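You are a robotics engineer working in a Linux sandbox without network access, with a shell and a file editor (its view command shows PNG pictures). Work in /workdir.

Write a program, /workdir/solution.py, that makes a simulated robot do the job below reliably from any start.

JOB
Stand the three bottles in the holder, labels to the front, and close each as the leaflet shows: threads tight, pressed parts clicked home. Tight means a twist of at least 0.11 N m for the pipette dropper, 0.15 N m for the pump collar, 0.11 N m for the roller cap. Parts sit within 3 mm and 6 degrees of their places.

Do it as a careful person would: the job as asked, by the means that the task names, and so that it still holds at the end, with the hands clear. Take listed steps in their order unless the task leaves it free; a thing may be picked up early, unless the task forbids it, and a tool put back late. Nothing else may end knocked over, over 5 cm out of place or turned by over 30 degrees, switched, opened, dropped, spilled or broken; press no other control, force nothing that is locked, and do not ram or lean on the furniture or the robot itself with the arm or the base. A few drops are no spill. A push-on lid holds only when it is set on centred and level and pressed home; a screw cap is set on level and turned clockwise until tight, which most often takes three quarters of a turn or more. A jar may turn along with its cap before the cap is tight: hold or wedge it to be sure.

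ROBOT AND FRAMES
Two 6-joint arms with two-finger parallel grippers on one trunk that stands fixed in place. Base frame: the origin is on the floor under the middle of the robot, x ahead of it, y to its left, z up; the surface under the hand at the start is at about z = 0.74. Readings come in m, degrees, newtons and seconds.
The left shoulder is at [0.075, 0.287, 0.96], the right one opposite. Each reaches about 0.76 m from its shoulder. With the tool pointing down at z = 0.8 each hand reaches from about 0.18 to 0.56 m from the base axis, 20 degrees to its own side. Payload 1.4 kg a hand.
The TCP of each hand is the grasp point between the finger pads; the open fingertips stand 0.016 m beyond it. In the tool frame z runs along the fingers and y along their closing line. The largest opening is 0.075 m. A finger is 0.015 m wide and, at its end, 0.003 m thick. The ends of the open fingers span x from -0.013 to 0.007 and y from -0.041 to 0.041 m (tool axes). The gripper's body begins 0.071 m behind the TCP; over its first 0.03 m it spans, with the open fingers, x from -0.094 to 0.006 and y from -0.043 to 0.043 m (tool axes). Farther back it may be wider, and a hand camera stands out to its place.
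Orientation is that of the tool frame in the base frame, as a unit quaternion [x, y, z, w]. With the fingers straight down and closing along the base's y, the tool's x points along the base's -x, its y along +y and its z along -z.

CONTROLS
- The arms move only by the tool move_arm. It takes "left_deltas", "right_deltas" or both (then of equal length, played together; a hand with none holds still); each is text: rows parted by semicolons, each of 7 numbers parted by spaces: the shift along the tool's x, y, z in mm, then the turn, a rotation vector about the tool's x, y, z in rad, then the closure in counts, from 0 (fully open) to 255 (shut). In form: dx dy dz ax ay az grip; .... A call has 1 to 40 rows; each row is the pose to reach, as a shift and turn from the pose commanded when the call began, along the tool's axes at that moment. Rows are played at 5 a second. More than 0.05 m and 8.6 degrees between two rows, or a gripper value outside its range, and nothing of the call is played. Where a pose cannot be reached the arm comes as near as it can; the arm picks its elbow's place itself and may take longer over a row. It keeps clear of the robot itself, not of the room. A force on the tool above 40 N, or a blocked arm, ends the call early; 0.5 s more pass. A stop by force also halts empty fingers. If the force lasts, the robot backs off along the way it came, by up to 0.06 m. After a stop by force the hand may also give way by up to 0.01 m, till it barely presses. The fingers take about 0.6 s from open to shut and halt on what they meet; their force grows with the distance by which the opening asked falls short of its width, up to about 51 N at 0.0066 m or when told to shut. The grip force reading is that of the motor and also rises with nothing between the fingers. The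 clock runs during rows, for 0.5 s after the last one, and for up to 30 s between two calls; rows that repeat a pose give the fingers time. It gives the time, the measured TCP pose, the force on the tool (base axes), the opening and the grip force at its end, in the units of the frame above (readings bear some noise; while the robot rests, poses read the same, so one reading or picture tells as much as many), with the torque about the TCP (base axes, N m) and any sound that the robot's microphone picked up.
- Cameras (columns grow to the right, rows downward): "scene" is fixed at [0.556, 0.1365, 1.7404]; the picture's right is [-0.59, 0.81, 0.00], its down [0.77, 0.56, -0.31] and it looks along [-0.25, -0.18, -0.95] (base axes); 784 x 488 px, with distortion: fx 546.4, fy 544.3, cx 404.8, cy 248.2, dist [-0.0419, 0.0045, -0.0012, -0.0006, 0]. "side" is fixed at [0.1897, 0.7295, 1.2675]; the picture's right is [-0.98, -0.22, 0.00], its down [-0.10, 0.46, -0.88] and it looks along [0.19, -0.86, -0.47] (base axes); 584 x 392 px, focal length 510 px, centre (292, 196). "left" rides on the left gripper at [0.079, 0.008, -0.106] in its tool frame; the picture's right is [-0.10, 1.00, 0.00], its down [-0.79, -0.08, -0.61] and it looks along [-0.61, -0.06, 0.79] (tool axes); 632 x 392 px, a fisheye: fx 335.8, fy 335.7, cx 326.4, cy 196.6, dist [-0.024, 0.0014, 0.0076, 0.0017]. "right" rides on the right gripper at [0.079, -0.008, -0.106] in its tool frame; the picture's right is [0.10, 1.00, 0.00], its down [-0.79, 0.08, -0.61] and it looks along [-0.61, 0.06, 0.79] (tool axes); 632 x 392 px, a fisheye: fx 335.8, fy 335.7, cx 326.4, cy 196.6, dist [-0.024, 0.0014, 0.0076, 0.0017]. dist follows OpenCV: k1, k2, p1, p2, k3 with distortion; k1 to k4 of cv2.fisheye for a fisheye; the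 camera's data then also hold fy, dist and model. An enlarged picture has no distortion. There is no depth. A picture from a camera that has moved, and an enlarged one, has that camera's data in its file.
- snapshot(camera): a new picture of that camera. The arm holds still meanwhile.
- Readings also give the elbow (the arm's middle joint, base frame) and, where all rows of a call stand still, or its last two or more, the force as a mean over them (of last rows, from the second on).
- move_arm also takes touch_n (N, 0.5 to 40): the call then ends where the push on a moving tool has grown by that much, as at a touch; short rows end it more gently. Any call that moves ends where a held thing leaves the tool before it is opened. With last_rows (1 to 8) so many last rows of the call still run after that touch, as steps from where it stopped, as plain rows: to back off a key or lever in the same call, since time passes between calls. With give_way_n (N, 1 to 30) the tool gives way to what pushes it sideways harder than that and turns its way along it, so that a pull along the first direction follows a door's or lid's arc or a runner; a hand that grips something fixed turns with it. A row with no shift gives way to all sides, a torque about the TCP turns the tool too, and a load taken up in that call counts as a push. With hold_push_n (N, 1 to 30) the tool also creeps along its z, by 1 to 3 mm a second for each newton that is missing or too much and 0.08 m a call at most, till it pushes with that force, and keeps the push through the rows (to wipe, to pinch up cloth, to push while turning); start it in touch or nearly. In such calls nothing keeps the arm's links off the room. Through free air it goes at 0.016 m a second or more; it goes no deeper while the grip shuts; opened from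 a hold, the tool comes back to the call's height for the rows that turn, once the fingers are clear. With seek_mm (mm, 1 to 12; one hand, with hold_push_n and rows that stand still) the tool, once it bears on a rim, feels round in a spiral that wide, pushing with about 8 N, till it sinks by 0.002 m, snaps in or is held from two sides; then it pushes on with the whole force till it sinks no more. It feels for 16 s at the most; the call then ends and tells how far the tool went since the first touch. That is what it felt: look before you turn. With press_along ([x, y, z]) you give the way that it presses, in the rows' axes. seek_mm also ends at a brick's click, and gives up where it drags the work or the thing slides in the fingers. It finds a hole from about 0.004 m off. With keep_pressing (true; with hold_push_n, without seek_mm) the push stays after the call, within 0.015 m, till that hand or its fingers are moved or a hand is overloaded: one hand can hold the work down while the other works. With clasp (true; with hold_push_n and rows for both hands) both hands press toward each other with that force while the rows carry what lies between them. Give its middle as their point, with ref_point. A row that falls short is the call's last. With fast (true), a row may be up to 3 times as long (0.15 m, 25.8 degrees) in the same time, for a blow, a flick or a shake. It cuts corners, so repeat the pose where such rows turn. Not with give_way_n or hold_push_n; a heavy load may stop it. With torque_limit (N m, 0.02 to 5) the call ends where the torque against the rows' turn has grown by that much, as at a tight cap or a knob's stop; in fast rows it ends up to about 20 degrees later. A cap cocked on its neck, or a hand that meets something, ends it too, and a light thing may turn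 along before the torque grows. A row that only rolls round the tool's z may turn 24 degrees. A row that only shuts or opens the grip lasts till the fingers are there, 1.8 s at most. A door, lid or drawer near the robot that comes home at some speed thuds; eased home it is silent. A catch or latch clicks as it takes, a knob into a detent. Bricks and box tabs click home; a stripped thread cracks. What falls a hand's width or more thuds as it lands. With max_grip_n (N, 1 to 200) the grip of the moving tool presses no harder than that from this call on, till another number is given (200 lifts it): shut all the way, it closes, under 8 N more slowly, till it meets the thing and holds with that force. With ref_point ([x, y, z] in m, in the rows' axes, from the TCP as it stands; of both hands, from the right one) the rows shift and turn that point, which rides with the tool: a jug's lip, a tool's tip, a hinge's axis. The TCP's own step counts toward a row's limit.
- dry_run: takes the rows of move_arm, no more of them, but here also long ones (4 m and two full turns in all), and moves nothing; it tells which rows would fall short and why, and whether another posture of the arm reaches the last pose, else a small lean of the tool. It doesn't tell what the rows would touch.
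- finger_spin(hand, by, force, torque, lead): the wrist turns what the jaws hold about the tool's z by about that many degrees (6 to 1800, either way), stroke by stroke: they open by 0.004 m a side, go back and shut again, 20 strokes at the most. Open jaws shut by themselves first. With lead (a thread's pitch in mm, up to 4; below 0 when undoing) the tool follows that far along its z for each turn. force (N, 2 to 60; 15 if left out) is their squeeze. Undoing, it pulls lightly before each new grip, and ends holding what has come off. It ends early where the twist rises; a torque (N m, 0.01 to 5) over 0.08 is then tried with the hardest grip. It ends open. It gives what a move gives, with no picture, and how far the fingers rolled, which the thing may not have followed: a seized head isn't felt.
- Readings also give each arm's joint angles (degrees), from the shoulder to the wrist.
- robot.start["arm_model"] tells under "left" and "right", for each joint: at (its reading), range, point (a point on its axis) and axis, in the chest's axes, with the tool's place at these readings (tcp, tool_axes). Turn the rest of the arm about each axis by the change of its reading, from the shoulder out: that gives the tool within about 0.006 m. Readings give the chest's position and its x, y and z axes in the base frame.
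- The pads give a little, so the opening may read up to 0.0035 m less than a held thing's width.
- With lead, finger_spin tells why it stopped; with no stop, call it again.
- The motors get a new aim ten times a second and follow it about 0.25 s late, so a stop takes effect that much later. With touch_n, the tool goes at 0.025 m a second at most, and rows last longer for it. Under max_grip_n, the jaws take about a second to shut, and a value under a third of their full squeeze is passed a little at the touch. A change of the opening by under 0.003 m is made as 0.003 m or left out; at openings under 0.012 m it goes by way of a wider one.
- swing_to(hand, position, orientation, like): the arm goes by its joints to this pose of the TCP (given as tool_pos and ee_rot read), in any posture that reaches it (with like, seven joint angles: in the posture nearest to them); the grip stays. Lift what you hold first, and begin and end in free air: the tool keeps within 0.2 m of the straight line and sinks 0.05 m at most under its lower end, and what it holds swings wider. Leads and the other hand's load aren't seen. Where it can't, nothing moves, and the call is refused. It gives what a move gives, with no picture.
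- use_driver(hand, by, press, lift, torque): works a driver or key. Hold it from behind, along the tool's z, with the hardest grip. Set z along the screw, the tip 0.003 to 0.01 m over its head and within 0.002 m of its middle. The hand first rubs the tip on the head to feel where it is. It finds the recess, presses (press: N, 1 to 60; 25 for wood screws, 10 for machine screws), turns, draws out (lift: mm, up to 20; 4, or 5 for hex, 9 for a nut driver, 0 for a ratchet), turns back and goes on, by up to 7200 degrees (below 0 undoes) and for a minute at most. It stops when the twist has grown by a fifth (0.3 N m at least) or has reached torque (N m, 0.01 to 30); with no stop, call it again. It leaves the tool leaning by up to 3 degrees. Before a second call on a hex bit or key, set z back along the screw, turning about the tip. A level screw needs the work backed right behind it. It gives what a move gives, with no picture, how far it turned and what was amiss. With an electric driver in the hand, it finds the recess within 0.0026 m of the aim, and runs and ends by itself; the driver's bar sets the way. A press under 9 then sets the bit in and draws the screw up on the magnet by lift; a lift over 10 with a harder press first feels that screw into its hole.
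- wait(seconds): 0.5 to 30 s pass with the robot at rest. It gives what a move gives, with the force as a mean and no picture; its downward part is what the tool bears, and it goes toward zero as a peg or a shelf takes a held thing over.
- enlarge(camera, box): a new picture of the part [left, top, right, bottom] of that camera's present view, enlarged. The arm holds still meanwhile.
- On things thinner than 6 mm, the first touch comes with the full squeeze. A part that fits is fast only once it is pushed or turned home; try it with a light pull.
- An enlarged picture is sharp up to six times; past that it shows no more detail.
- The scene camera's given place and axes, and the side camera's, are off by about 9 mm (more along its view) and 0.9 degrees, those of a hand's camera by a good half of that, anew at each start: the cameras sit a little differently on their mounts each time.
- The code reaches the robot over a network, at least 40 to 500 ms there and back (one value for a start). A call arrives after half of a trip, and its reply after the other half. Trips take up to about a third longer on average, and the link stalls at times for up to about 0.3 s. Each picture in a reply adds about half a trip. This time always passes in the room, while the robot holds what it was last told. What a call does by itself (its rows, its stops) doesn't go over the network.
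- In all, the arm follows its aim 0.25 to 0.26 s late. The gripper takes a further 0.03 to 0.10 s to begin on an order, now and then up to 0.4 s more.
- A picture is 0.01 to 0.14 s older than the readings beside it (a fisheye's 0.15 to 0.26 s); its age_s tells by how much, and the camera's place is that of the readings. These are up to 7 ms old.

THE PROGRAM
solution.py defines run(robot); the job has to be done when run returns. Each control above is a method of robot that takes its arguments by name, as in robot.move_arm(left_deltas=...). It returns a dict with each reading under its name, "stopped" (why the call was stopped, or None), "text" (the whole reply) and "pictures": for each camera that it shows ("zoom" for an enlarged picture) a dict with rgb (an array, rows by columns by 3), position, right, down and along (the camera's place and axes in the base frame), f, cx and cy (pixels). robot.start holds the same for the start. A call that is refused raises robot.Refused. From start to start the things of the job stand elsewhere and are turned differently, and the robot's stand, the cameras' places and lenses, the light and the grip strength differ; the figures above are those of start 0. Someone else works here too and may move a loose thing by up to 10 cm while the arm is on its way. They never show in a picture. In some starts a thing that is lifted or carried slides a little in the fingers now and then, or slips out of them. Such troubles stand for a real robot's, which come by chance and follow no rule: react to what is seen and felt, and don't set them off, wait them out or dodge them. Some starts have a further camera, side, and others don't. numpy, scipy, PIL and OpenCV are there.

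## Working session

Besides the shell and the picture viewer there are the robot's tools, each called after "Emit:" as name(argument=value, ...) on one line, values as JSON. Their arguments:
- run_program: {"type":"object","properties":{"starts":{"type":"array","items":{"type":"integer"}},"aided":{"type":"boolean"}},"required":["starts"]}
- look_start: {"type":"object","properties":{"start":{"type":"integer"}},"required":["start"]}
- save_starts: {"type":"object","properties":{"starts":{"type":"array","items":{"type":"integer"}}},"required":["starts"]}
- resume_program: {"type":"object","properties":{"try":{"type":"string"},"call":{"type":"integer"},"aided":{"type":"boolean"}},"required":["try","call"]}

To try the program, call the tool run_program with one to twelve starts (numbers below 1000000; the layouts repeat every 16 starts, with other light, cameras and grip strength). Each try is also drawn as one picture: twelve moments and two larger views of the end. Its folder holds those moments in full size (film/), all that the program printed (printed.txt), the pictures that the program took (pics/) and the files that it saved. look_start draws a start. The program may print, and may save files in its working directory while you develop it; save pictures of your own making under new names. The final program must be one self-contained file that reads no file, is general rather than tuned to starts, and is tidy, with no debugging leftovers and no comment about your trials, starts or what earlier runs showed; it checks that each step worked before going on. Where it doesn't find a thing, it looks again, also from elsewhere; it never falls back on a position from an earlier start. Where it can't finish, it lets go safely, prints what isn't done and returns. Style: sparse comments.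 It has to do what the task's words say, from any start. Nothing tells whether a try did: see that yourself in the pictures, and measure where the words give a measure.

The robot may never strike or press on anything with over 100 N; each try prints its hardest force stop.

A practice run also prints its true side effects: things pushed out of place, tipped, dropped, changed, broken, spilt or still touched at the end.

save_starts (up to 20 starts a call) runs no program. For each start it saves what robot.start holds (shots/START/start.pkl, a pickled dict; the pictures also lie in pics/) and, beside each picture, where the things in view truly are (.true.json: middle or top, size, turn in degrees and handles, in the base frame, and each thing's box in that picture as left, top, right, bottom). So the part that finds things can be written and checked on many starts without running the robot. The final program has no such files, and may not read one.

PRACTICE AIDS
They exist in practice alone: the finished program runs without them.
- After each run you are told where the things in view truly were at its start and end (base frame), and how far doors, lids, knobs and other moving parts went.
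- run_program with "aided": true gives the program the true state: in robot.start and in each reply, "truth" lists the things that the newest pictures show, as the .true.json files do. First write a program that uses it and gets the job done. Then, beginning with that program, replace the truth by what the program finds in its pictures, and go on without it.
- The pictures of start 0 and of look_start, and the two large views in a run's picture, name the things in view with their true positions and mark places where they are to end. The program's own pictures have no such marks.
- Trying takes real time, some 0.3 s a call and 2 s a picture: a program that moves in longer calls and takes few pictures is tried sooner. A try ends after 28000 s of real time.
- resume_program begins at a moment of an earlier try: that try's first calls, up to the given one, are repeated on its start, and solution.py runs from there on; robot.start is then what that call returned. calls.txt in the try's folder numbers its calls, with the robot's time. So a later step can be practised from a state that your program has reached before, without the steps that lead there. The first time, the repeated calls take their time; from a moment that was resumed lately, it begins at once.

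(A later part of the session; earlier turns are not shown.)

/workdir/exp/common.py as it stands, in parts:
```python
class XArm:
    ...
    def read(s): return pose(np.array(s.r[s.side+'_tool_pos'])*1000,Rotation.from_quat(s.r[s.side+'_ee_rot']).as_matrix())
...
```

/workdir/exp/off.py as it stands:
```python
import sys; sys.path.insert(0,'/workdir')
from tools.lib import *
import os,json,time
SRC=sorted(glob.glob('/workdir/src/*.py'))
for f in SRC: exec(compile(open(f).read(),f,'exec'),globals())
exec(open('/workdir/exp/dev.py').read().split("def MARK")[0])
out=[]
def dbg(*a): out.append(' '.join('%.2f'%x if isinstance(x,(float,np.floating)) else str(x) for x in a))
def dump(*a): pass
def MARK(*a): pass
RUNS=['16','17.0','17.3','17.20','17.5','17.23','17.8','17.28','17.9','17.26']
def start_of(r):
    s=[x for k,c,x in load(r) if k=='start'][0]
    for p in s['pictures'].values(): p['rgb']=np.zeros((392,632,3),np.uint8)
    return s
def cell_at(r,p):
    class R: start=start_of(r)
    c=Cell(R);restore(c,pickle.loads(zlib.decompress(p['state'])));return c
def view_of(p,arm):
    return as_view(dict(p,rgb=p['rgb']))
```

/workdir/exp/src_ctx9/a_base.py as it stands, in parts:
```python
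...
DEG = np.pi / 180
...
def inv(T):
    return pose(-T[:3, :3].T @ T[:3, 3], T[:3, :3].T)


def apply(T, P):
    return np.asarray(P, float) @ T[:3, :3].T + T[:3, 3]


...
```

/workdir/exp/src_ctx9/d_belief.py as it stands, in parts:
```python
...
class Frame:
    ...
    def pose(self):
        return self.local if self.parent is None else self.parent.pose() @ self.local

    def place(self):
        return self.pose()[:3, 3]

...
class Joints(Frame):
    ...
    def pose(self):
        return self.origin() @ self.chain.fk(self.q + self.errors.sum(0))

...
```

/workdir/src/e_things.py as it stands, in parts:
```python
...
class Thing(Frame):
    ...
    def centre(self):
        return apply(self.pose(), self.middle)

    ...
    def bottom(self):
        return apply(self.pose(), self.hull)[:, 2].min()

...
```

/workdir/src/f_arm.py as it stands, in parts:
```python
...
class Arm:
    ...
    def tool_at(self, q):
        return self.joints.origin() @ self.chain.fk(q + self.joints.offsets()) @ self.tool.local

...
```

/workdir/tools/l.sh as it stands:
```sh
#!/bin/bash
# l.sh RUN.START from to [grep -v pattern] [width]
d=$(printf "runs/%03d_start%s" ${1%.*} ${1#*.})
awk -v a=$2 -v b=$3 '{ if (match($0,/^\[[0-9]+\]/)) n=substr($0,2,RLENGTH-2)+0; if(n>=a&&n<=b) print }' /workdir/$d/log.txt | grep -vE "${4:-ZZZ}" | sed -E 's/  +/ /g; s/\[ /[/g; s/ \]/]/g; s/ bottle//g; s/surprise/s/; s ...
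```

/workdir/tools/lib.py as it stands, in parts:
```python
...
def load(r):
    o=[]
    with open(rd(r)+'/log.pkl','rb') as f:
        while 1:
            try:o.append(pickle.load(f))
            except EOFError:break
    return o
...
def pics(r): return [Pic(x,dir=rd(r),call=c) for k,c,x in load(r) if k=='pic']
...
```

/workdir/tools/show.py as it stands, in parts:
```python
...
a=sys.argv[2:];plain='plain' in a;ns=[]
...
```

```bash
cd /workdir && tools/l.sh 33.2 124 166 "settle|fit (rack|white|grey|holder)|pic |SEEN (rack|white|grey)" 170 | head -60; cat tools/show.py
```

```text
[124] ===== green t=270 real 352
[124] PLAN direct green inf here 0.332 there 1.460
[124] PLAN green 9.581 left h 52 lean 22.000 spin 0.000 via (array([476.94, 60.61, 743.89]), np.float64(4.71238898038469))
[126] fit green sup 0.89 weak 0.80 n 290 s 4.5 [4.83 -1.17 4.81 0.19 1.25 -2.04]
[126] hover [7.35 6.88 12.82] opening 59 play 12.500
[128] fit green sup 0.89 weak 0.78 n 295 s 3.5 [2.88 -0.31 -2.69 -0.62 0.72 -0.64]
[128] hover [8.89 6.59 12.58] opening 59 play 12.500
[130] fit green SLIP sup 0.88 weak 0.76 n 293 s 0.4 [2.23 -0.65 -1.04 -0.14 0.07 0.1]
[130] hover [8.99 6.34 12.18] opening 59 play 12.500
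[132] fit green sup 0.88 weak 0.75 n 291 s 2.3 [-0.44 0.01 0.19 0.03 -0.06 0.04]
[132] hover [8.29 6.27 12.29] opening 59 play 12.500
[132] close in [28.01 -9.43 41.95] 50.112 seen
[135] fit green sup 0.82 weak 0.74 n 514 s 2.5 [3.14 -2.15 3.84 0.7 0.25 -0.75]
[135] close in [-7.03 -4.62 -3.54] -5.803 seen
[138] fit green sup 0.85 weak 0.75 n 508 s 1.2 [0.53 0.3 -0.22 -0.01 0.13 -0.2]
[138] close in [-0.52 -1.94 1.55] 1.255 seen
[139] gripped 33.800 from 59.000 rows 7 force 32.500
[141] fit green sup 0.81 weak 0.75 n 469 s 1.7 [0.73 0.1 0.4 -0.14 -1.36 -0.07]
[141] ===== held green t=299 real 396
[143] fit green sup 0.77 weak 0.70 n 518 s 3.1 [-0.56 -1.92 -0.28 -1.83 0.74 -1.39]
[148] NOT SEEN green sup 0.26 weak 0.04 n 361 s 2.6 [-1.17 -3.58 -2.82 -3.36 -2.14 -1.25]
[148] TROUBLE the green isn't where it should be
[152] ===== green t=320 real 421
[152] LOOK left [478.68 69.52 740.] 0 ['green']
[154] fit cover SLIP sup 0.69 weak 0.45 n 77 s 1.1 [-1.85 -0.75 -3.09 0.16 -1.18 -0.04]
[154] fit cap sup 0.80 weak 0.63 n 88 s 0.9 [3.13 -1.18 0.64 -0.12 -0.34 0.24]
[154] guesses True [('blue', 0.44, [475.0, 126.0]), ('blue', 0.44, [461.0, 126.0]), ('blue', 0.44, [473.0, 125.0]), ('blue', 0.41, [457.0, 131.0])]
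[155] rivals [('blue', 0.4), ('blue', 0.39), ('blue', 0.4)]
[156] rivals [('blue', 0.38)]
[156] guesses False [('blue', 0.57, [471.0, 125.0])]
[157] rivals [('blue', 0.46)]
[157] LOOK left [478.68 69.52 740.] 0.900 ['green']
[159] NOT SEEN holder
[159] fit cover sup 0.82 weak 0.61 n 92 s 2.1 [-1.41 -0.49 -0.17 0.32 0.58 -0.]
[159] fit cap sup 0.73 weak 0.57 n 95 s 1.3 [0.01 -0.34 -0.15 -0.02 -0.02 0.02]
[159] guesses False [('green', 0.63, [480.0, 79.0]), ('blue', 0.48, [471.0, 127.0])]
[160] rivals [('green', 0.44)]
[161] rivals [('blue', 0.52)]
[161] LOOK left [478.68 69.52 740.] -0.900 ['green']
[163] fit cover sup 0.63 weak 0.37 n 95 s 2.8 [-0.75 -1.41 -0.03 0.02 0.12 0.]
[163] fit cap SLIP sup 0.84 weak 0.71 n 83 s 0.1 [-0.56 -1.13 0.28 0.05 -0.03 -0.03]
[163] guesses True [('green', 0.43, [480.0, 96.0])]
[164] rivals [('green', 0.3)]
[164] guesses False [('blue', 0.61, [482.0, 126.0]), ('blue', 0.6, [469.0, 125.0]), ('green', 0.46, [483.0, 88.0])]
[165] rivals [('blue', 0.33), ('blue', 0.62)]
[165] fit blue sup 0.73 weak 0.42 n 257 s 1.3 [-0.85 -3.38 -0.46 -0.33 0.46 -1.69]
[165] label blue {0: 0.006, 3: 0.0}
[165] FOUND blue [469.79 128.38 761.6] [-1. 0.04 -0.01] <blue b [467 126 744 778] y-94 t90>
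[166] STILL MOVING [1.96 0.92 -0.43]
import sys; sys.path.insert(0,'/workdir')
from tools.lib import *
src('a','b','c','d','e',g=globals())
a=sys.argv[2:];plain='plain' in a;ns=[]
for x in a:
    if x[0].isdigit(): r=[int(y) for y in x.split('-')];ns+=list(range(r[0],r[-1]+1))
c=min(len(ns),4 if len(ns)<=12 else 6)
show(globals(),sys.argv[1],ns,cols=c,w=min(632,1600//c if len(ns)<=12 else 1920//c),plain=plain)
```

```bash
cd /workdir && grep -E "^\[(143|148|15[4-9]|16[0-5])\] +pic" runs/033_start2/log.txt | tr '\n' ' '; n=$(grep -E "^\[143\] +pic" runs/033_start2/log.txt | awk '{print $3}'); python3 tools/show.py 33.2 $n-$((n+11))
```

```text
[143]  pic 62 f 668 [148]  pic 63 f 531 [154]  pic 64 f 545 [155]  pic 65 f 1291 [156]  pic 66 f 1251 [157]  pic 67 f 1353 [159]  pic 68 f 543 [160]  pic 69 f 1536 [161]  pic 70 f 1536 [163]  pic 71 f 547 [164]  pic 72 f 1358 [165]  pic 73 f 1338 
```

View /workdir/v/a.jpg

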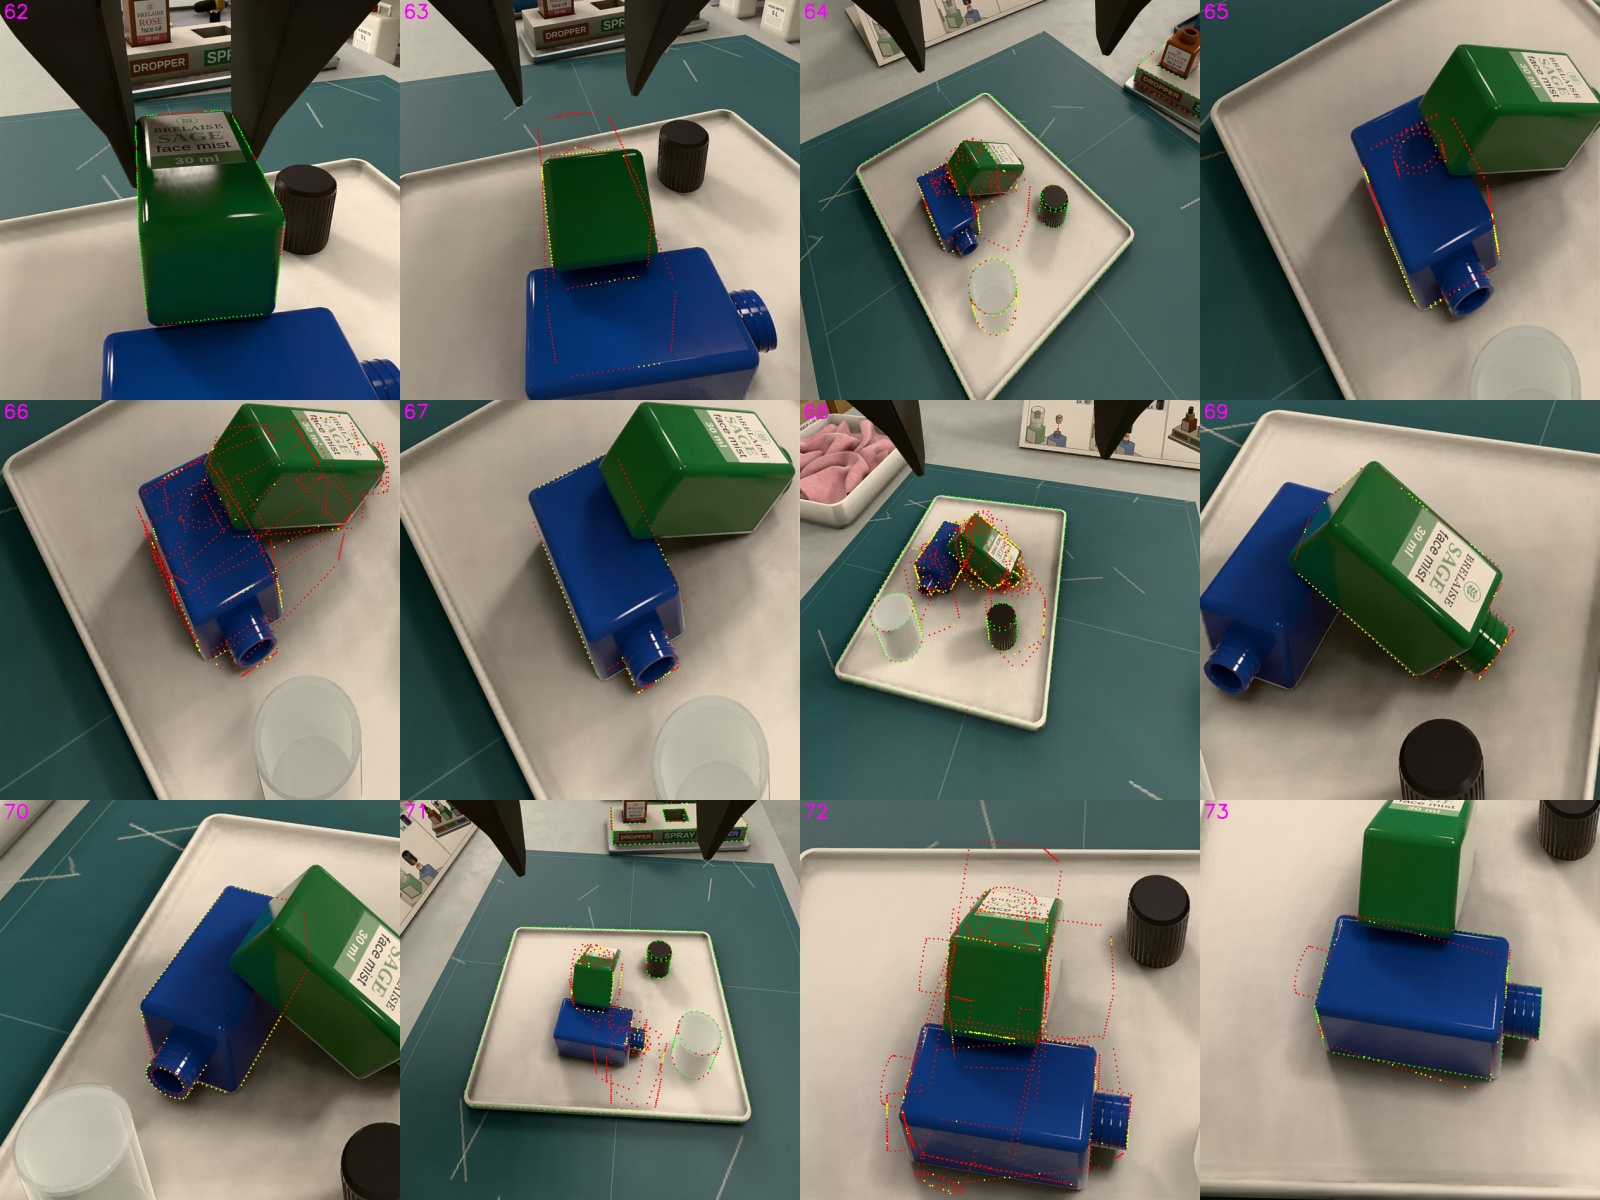

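```bash
cd /workdir && X="settle|fit (rack|white|grey|holder)|SEEN (rack|white|grey)|STILL"; tools/l.sh 33.2 234 270 "$X|guesses|rivals|LOOK|fit (cap|cover)" 150 | head -36; echo; tools/l.sh 33.2 280 325 "$X|guesses|rivals|LOOK|fit (cap|cover)|pic" 150 | tail -14; echo; tools/l.sh 33.4 149 176 "$X|pic" 150 | tail -24; echo;  tools/l.sh 33.1 76 85 "$X" 150
```

```text
[234] ===== blue t=482 real 656
[234] PLAN direct blue 3.712 here 0.223 there 1.435
[234] PLAN blue 3.712 left h 52 lean 40.000 spin 180.000 via None
[237] pic 112 f 541
[237] fit blue sup 0.68 weak 0.32 n 100 s 2.4 [-4.32 2.31 -5.6 0.19 1.12 0.6]
[237] hover [-6.22 3.59 -6.18] opening 59 play 12.500
[237] close in [13.83 -3.83 28.58] 31.067 seen
[240] pic 113 f 816
[240] NOT SEEN blue SLIP sup 0.00 weak 0.00 n 0 s 1.1 [1.52 7.77 0.09 6.46 0.04 0.07]
[240] TROUBLE the blue isn't where it should be
[243] ===== blue t=506 real 676
[245] pic 114 f 541
[245] NOT SEEN holder
[246] pic 115 f 1465
[247] pic 116 f 1609
[249] pic 117 f 543
[249] NOT SEEN holder
[250] pic 118 f 1470
[252] pic 119 f 545
[253] pic 120 f 1500
[253] fit blue sup 0.71 weak 0.50 n 304 s 0.8 [0.64 -1.76 -0.11 -0.04 -0.78 -0.71]
[253] label blue {0: -0.002, 3: -0.006}
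[253] FOUND blue [469.68 127.35 761.01] [-1. 0.05 0.01] <blue b [467 126 744 778] y-93 t90>
[254] pic 121 f 1680
[254] PLAN direct blue 3.715 here 0.193 there 1.345
[254] PLAN blue 3.715 left h 52 lean 34.000 spin 180.000 via None
[256] pic 122 f 551
[256] fit blue sup 0.77 weak 0.53 n 113 s 2.8 [-2.53 5.68 -3.33 0.62 0.92 0.23]
[256] hover [-4.66 6.61 -4.18] opening 59 play 12.500
[256] close in [13.4 -7.32 30.37] 32.922 seen
[259] pic 123 f 818
[259] fit blue sup 0.89 weak 0.76 n 70 s 2.5 [-1.31 2.57 -1.2 0.45 0.42 0.76]
[259] close in [-1.62 -1.72 -0.36] -1.197 seen
[260] gripped 33.800 from 59.000 rows 7 force 32.700
[262] pic 124 f 821
[262] fit blue sup 0.58 weak 0.42 n 183 s 0.6 [-0.12 0.82 -0.26 1.03 0.22 0.28]

[300] PLAN blue 3.058 right h 52 lean 34.000 spin 180.000 via None
[302] fit blue SLIP sup 0.71 weak 0.44 n 208 s 0.6 [-1.16 -0.37 -0.73 0.28 2.68 0.58]
[302] hover [-2.1 -3.21 -0.81] opening 59 play 12.500
[302] close in [17.15 2.53 31.85] 36.038 seen
[305] fit blue sup 0.69 weak 0.56 n 328 s 1.4 [0.88 0.65 -0.5 0.12 -0.07 -0.3]
[305] close in [-0.5 -0.12 0.5] 0.142 seen
[306] gripped 33.700 from 59.200 rows 7 force 32.600
[308] fit blue sup 0.63 weak 0.50 n 300 s 1.7 [0.12 0.13 -0.88 -0.16 -0.04 -0.25]
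[308] ===== held blue t=653 real 872
[309] TEXT ['right hand out of reach, approached as far as the arm can: row 27 (row 27: joint 4 at its end (1 is at the shoulder); short by 0.005 m an
[309] TROUBLE the right arm was stopped: out of reach
[315] fit blue sup 0.72 weak 0.56 n 312 s 1.5 [0.19 0.01 -0.65 0.07 0.38 0.33]
[320] NOT SEEN blue SLIP sup 0.36 weak 0.10 n 219 s 2.8 [13.93 -10.89 2.12 -5.78 -6.82 0.38]
[324] ===== blue t=682 real 904

[166] close in [2.95 0.51 2.57] 3.264 seen
[167] close in [-2.01 -1.25 -0.97] -1.445 
[168] fit blue sup 0.71 weak 0.51 n 336 s 1.4 [-0.25 -1.33 0.01 -0.09 0.02 -0.02]
[168] close in [-2.06 -0. -1.23] -1.704 seen
[169] gripped 33.800 from 47.100 rows 4 force 32.200
[171] fit blue sup 0.56 weak 0.35 n 326 s 1.0 [0.5 0.15 -0.22 0.36 -1.14 0.86]
[171] ===== held blue t=396 real 497
[172] TEXT ['stopped in row 7 (left hand): the held thing left the tool; the commanded pose is now the measured one']
[172] TROUBLE the left arm was stopped: stopped in row 7 (left hand): the held thing left the tool; the commanded pose is now the measured one
[176] FAILED Traceback (most recent call last):
 File "solution.py", line 2399, in steps
 try: f()
 ~^^
 File "solution.py", line 2416, in <lambda>
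 todo=[('survey',lambda:attempt(c,survey))]*(not RESUME)+[('work',lambda:work(c,P,tr)),('inspect',lambda:attempt(c,inspect)),('work2',lambda:work(c,P,
 ~~~~^^^^^^^^
 File "solution.py", line 2281, in work
 trouble = attempt(cell, advance, cell.things[ready[0]])
 File "solution.py", line 2411, in attempt
 if DBG['troubles']>=MAXTROUBLE: raise Enough()
 ^^^^^^^^^^^^^^
<run_path>.Enough

[176] ===== end t=408 real 507

[77] pic 34 f 838
[77] fit brown SLIP sup 0.67 weak 0.55 n 343 s 0.7 [-0.17 -1.11 1. -1.07 -0.26 0.19]
[82] pic 35 f 927
[82] fit brown SLIP sup 0.47 weak 0.16 n 212 s 1.8 [-8.53 0.28 -3.28 -0.49 -2.11 0.51]
[82] left brown [442.1 128.29 748.83] [-3.62 5.24 50.46] <brown [440 140 744 818] y140 t0>
[82] ===== brown t=191 real 288
[84] pic 36 f 1040
[84] NOT SEEN brown SLIP sup 0.34 weak 0.20 n 302 s 1.5 [1.55 9.52 -2.49 6.88 -0.85 2.32]
[84] TROUBLE the brown isn't where it was
```

```bash
cd /workdir && python3 tools/show.py 33.2 112-113 123-126 && cp v/a.jpg v/b.jpg; n=$(grep -E "^\[171\] +pic" runs/033_start4/log.txt | awk '{print $3}'); python3 tools/show.py 33.4 $((n-3))-$n && cp v/a.jpg v/c.jpg;  python3 tools/show.py 33.1 33-36; python3 - <<'E'
import cv2,numpy as np
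I=[cv2.imread('/workdir/v/%s.jpg'%k) for k in 'bca'];cv2.imwrite('/workdir/v/a.jpg',cv2.resize(np.vstack(I),None,fx=.85,fy=.85,interpolation=cv2.INTER_AREA))
E
tools/l.sh 33.4 149 165 "settle|fit (rack|white|grey|holder)|pic" 150 | grep PLAN;  tools/l.sh 33.4 112 112 "settle|fit (rack|white|grey|holder)|pic" 150 | grep PLAN; tools/l.sh 33.3 49 52 "settle|fit (rack|white|grey|holder)|pic" 150 | grep PLAN | head -5
```

```text
[149] PLAN direct blue 39.734 here 3.448 there 2.267
[149] PLAN blue 15.982 left h 52 lean 15.000 spin 180.000 via (array([445., -30., 740.]), np.float64(5.934119456780721))
[149] PLAN direct blue 4.842 here 0.315 there 2.267
[149] PLAN blue 4.842 left h 52 lean 34.000 spin 180.000 via None
[149] PLAN direct green 47.418 here 43.300 there 1.517
[149] PLAN green 47.418 left h 52 lean 46.000 spin 180.000 via None
[149] PLAN direct blue 39.734 here 3.448 there 2.267
[149] PLAN blue 15.982 left h 52 lean 15.000 spin 180.000 via (array([445., -30., 740.]), np.float64(5.934119456780721))
[112] PLAN direct green inf here inf there 1.563
[112] PLAN green inf left h 52 lean -36.000 spin 0.000 via None
[112] PLAN direct green 3.823 here 0.096 there 1.563
[112] PLAN green 3.823 left h 52 lean 40.000 spin 180.000 via None
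[112] PLAN direct cover inf here 26.045 there inf
[112] PLAN cover inf left h 26 lean -9.000 spin 0.000 via None
[49] PLAN direct brown inf here inf there 1.563
[49] PLAN brown inf left h 52 lean -36.000 spin 0.000 via None
[49] PLAN direct brown inf here inf there 1.563
[49] PLAN brown inf left h 52 lean -36.000 spin 0.000 via None
[52] PLAN direct brown inf here inf there 1.563
```

View /workdir/v/a.jpg

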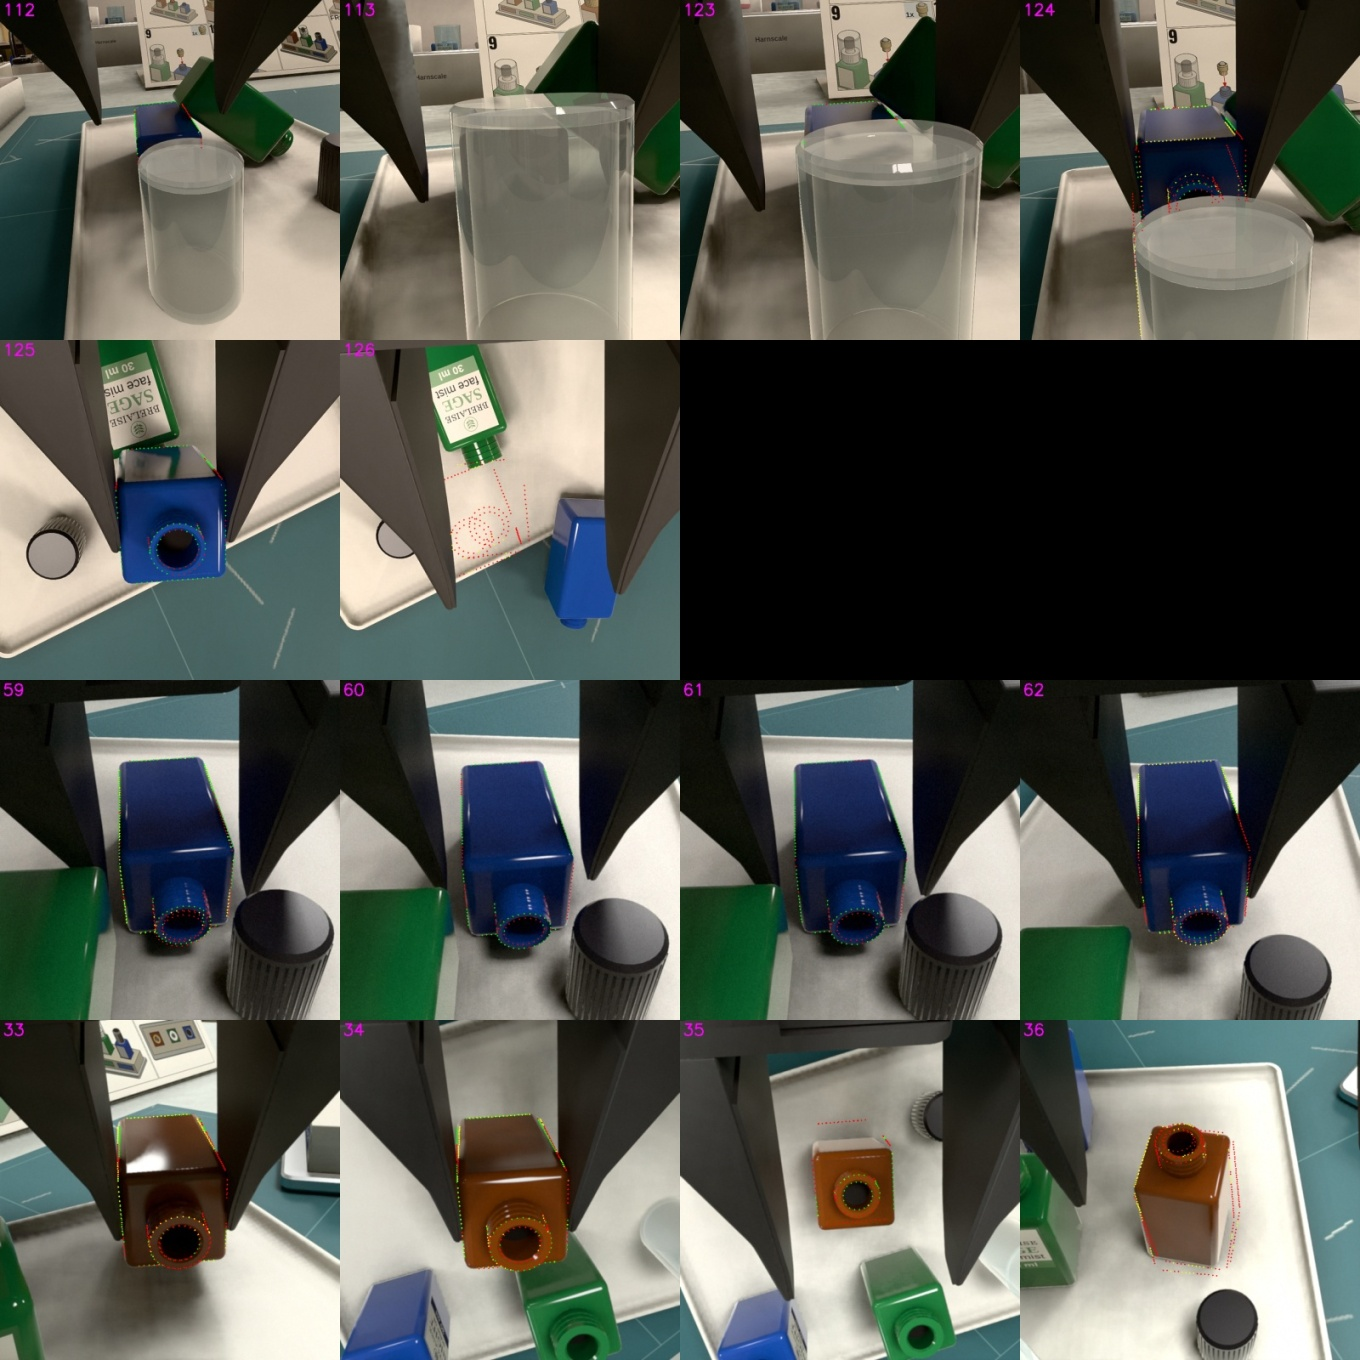

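```bash
cd /workdir && cat > /tmp/t.py <<'E'
exec(open('/workdir/exp/off.py').read())
L=load('33.2');P=pics('33.2')
p=[x for x in P if x['n']==125][0];c=cell_at('33.2',p);arm=c.arms[0];b=c.things['blue bottle']
print('truth',p['truth']['blue bottle']['centre'],p['truth']['blue bottle']['tilt'],p['truth']['blue bottle']['foot_top_z'],'belief',b.centre(),b.pose()[:3,2],b.bottom(),apply(inv(c.things['white tray'].pose()),b.place()))
for k,n,x in L:
    if k=='move' and 263<=n<=272:
        side,rows,q,f,t,w,o,st=x
        print(n,len(rows),np.round(q/DEG,1),np.round(arm.tool_at(q)[:3,3],1),np.round(arm.tool_at(q)[:3,2],2),f,w,'aim',np.round(arm.tool_at(rows[-1])[:3,3],1))
E
python3 /tmp/t.py; grep -n "def rename_axes" -A8 src/d_belief.py; sed -n '/^class Frame/,/^class Size/p' src/d_belief.py | head -60
```

```text
truth [0.474, 0.054, 0.813] 8 [0.774, 0.852] belief [477.36  53.26 815.31] [-0.06 -0.12  0.99] 775.7011182022718 [-34.61  -9.61  34.71]
263 28 [-11.   64.1 -29.8 -23.7 -49.   77. ] [479.4  59.6 838.4] [-0.25 -0.7  -0.67] [0.5 0.1 3.4] 33.8 aim [478.9  61.  826.1]
265 5 [-11.1  65.  -29.5 -24.9 -51.7  76.9] [479.5  55.6 836.8] [-0.25 -0.73 -0.63] [-4.  -0.3  6.7] 33.8 aim [475.9  62.  803.6]
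266 10 [-11.4  67.2 -29.1 -28.6 -54.8  77. ] [480.8  48.7 824.8] [-0.25 -0.77 -0.59] [-3.6 -0.3  4.8] 33.8 aim [478.7  58.4 796.8]
267 3 [-11.5  67.1 -29.2 -28.6 -55.   77. ] [481.1  48.  826.1] [-0.24 -0.77 -0.59] [ 1.6  0.2 -1.1] 46.9 aim [482.   48.4 827.1]
268 9 [-11.5  59.9 -33.  -17.3 -55.   76.9] [480.1  47.4 902.4] [-0.25 -0.77 -0.59] [-0.9 -0.7 -3.1] 46.9 aim [483.4  46.8 919.7]
271 3 [-11.5  59.9 -33.  -17.2 -55.   76.9] [480.   47.5 902.4] [-0.25 -0.77 -0.59] [ 1.   1.4 -0.5] 59.8 aim [480.8  47.3 905.1]
272 4 [-11.5  58.  -36.1 -12.  -55.   76.9] [478.9  47.6 931.8] [-0.25 -0.77 -0.59] [-0.4  0.1 -3.5] 59.8 aim [481.2  46.9 949.3]
83:    def rename_axes(self, R):
84-        self.local, A = self.local @ pose(R=R), np.eye(len(self.belief.cov))
85-        A[self.at, self.at] = adjoint(pose(R=R.T))
86-        self.belief.cov = A @ self.belief.cov @ A.T
87-
88-
89-class Size:
90-    """By what share something looks bigger than its solid. One picture can't tell that from its being nearer."""
91-
class Frame:
    """An uncertain pose that rides on a parent."""

    def __init__(self, belief, parent, local, cov):
        self.belief, self.parent, self.local = belief, parent, local
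        self.at = belief.add(self, cov)

    def pose(self):
        return self.local if self.parent is None else self.parent.pose() @ self.local

    def place(self):
        return self.pose()[:3, 3]

    def jacobian(self):
        J = np.zeros((6, len(self.belief.cov))) if self.parent is None else self.parent.jacobian()
        J[:, self.at] += adjoint(self.pose())
        return J

    def correct(self, step):
        self.local = self.local @ from_twist(step)

    def loosen(self, cov):
        self.belief.cov[self.at, self.at] += cov

    def put(self, parent, local, cov):
        self.parent, self.local = parent, local
        self.belief.cov[self.at] = self.belief.cov[:, self.at] = 0
        self.loosen(cov)

    def attach(self, parent):
        """Changes the parent and keeps all that is known."""
        self.local, H, _ = self.belief.relative(parent, self)
        self.parent = parent
        A = np.eye(len(self.belief.cov))
        A[self.at] = H
        self.belief.cov = A @ self.belief.cov @ A.T

    def rename_axes(self, R):
        self.local, A = self.local @ pose(R=R), np.eye(len(self.belief.cov))
        A[self.at, self.at] = adjoint(pose(R=R.T))
        self.belief.cov = A @ self.belief.cov @ A.T


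class Size:
```

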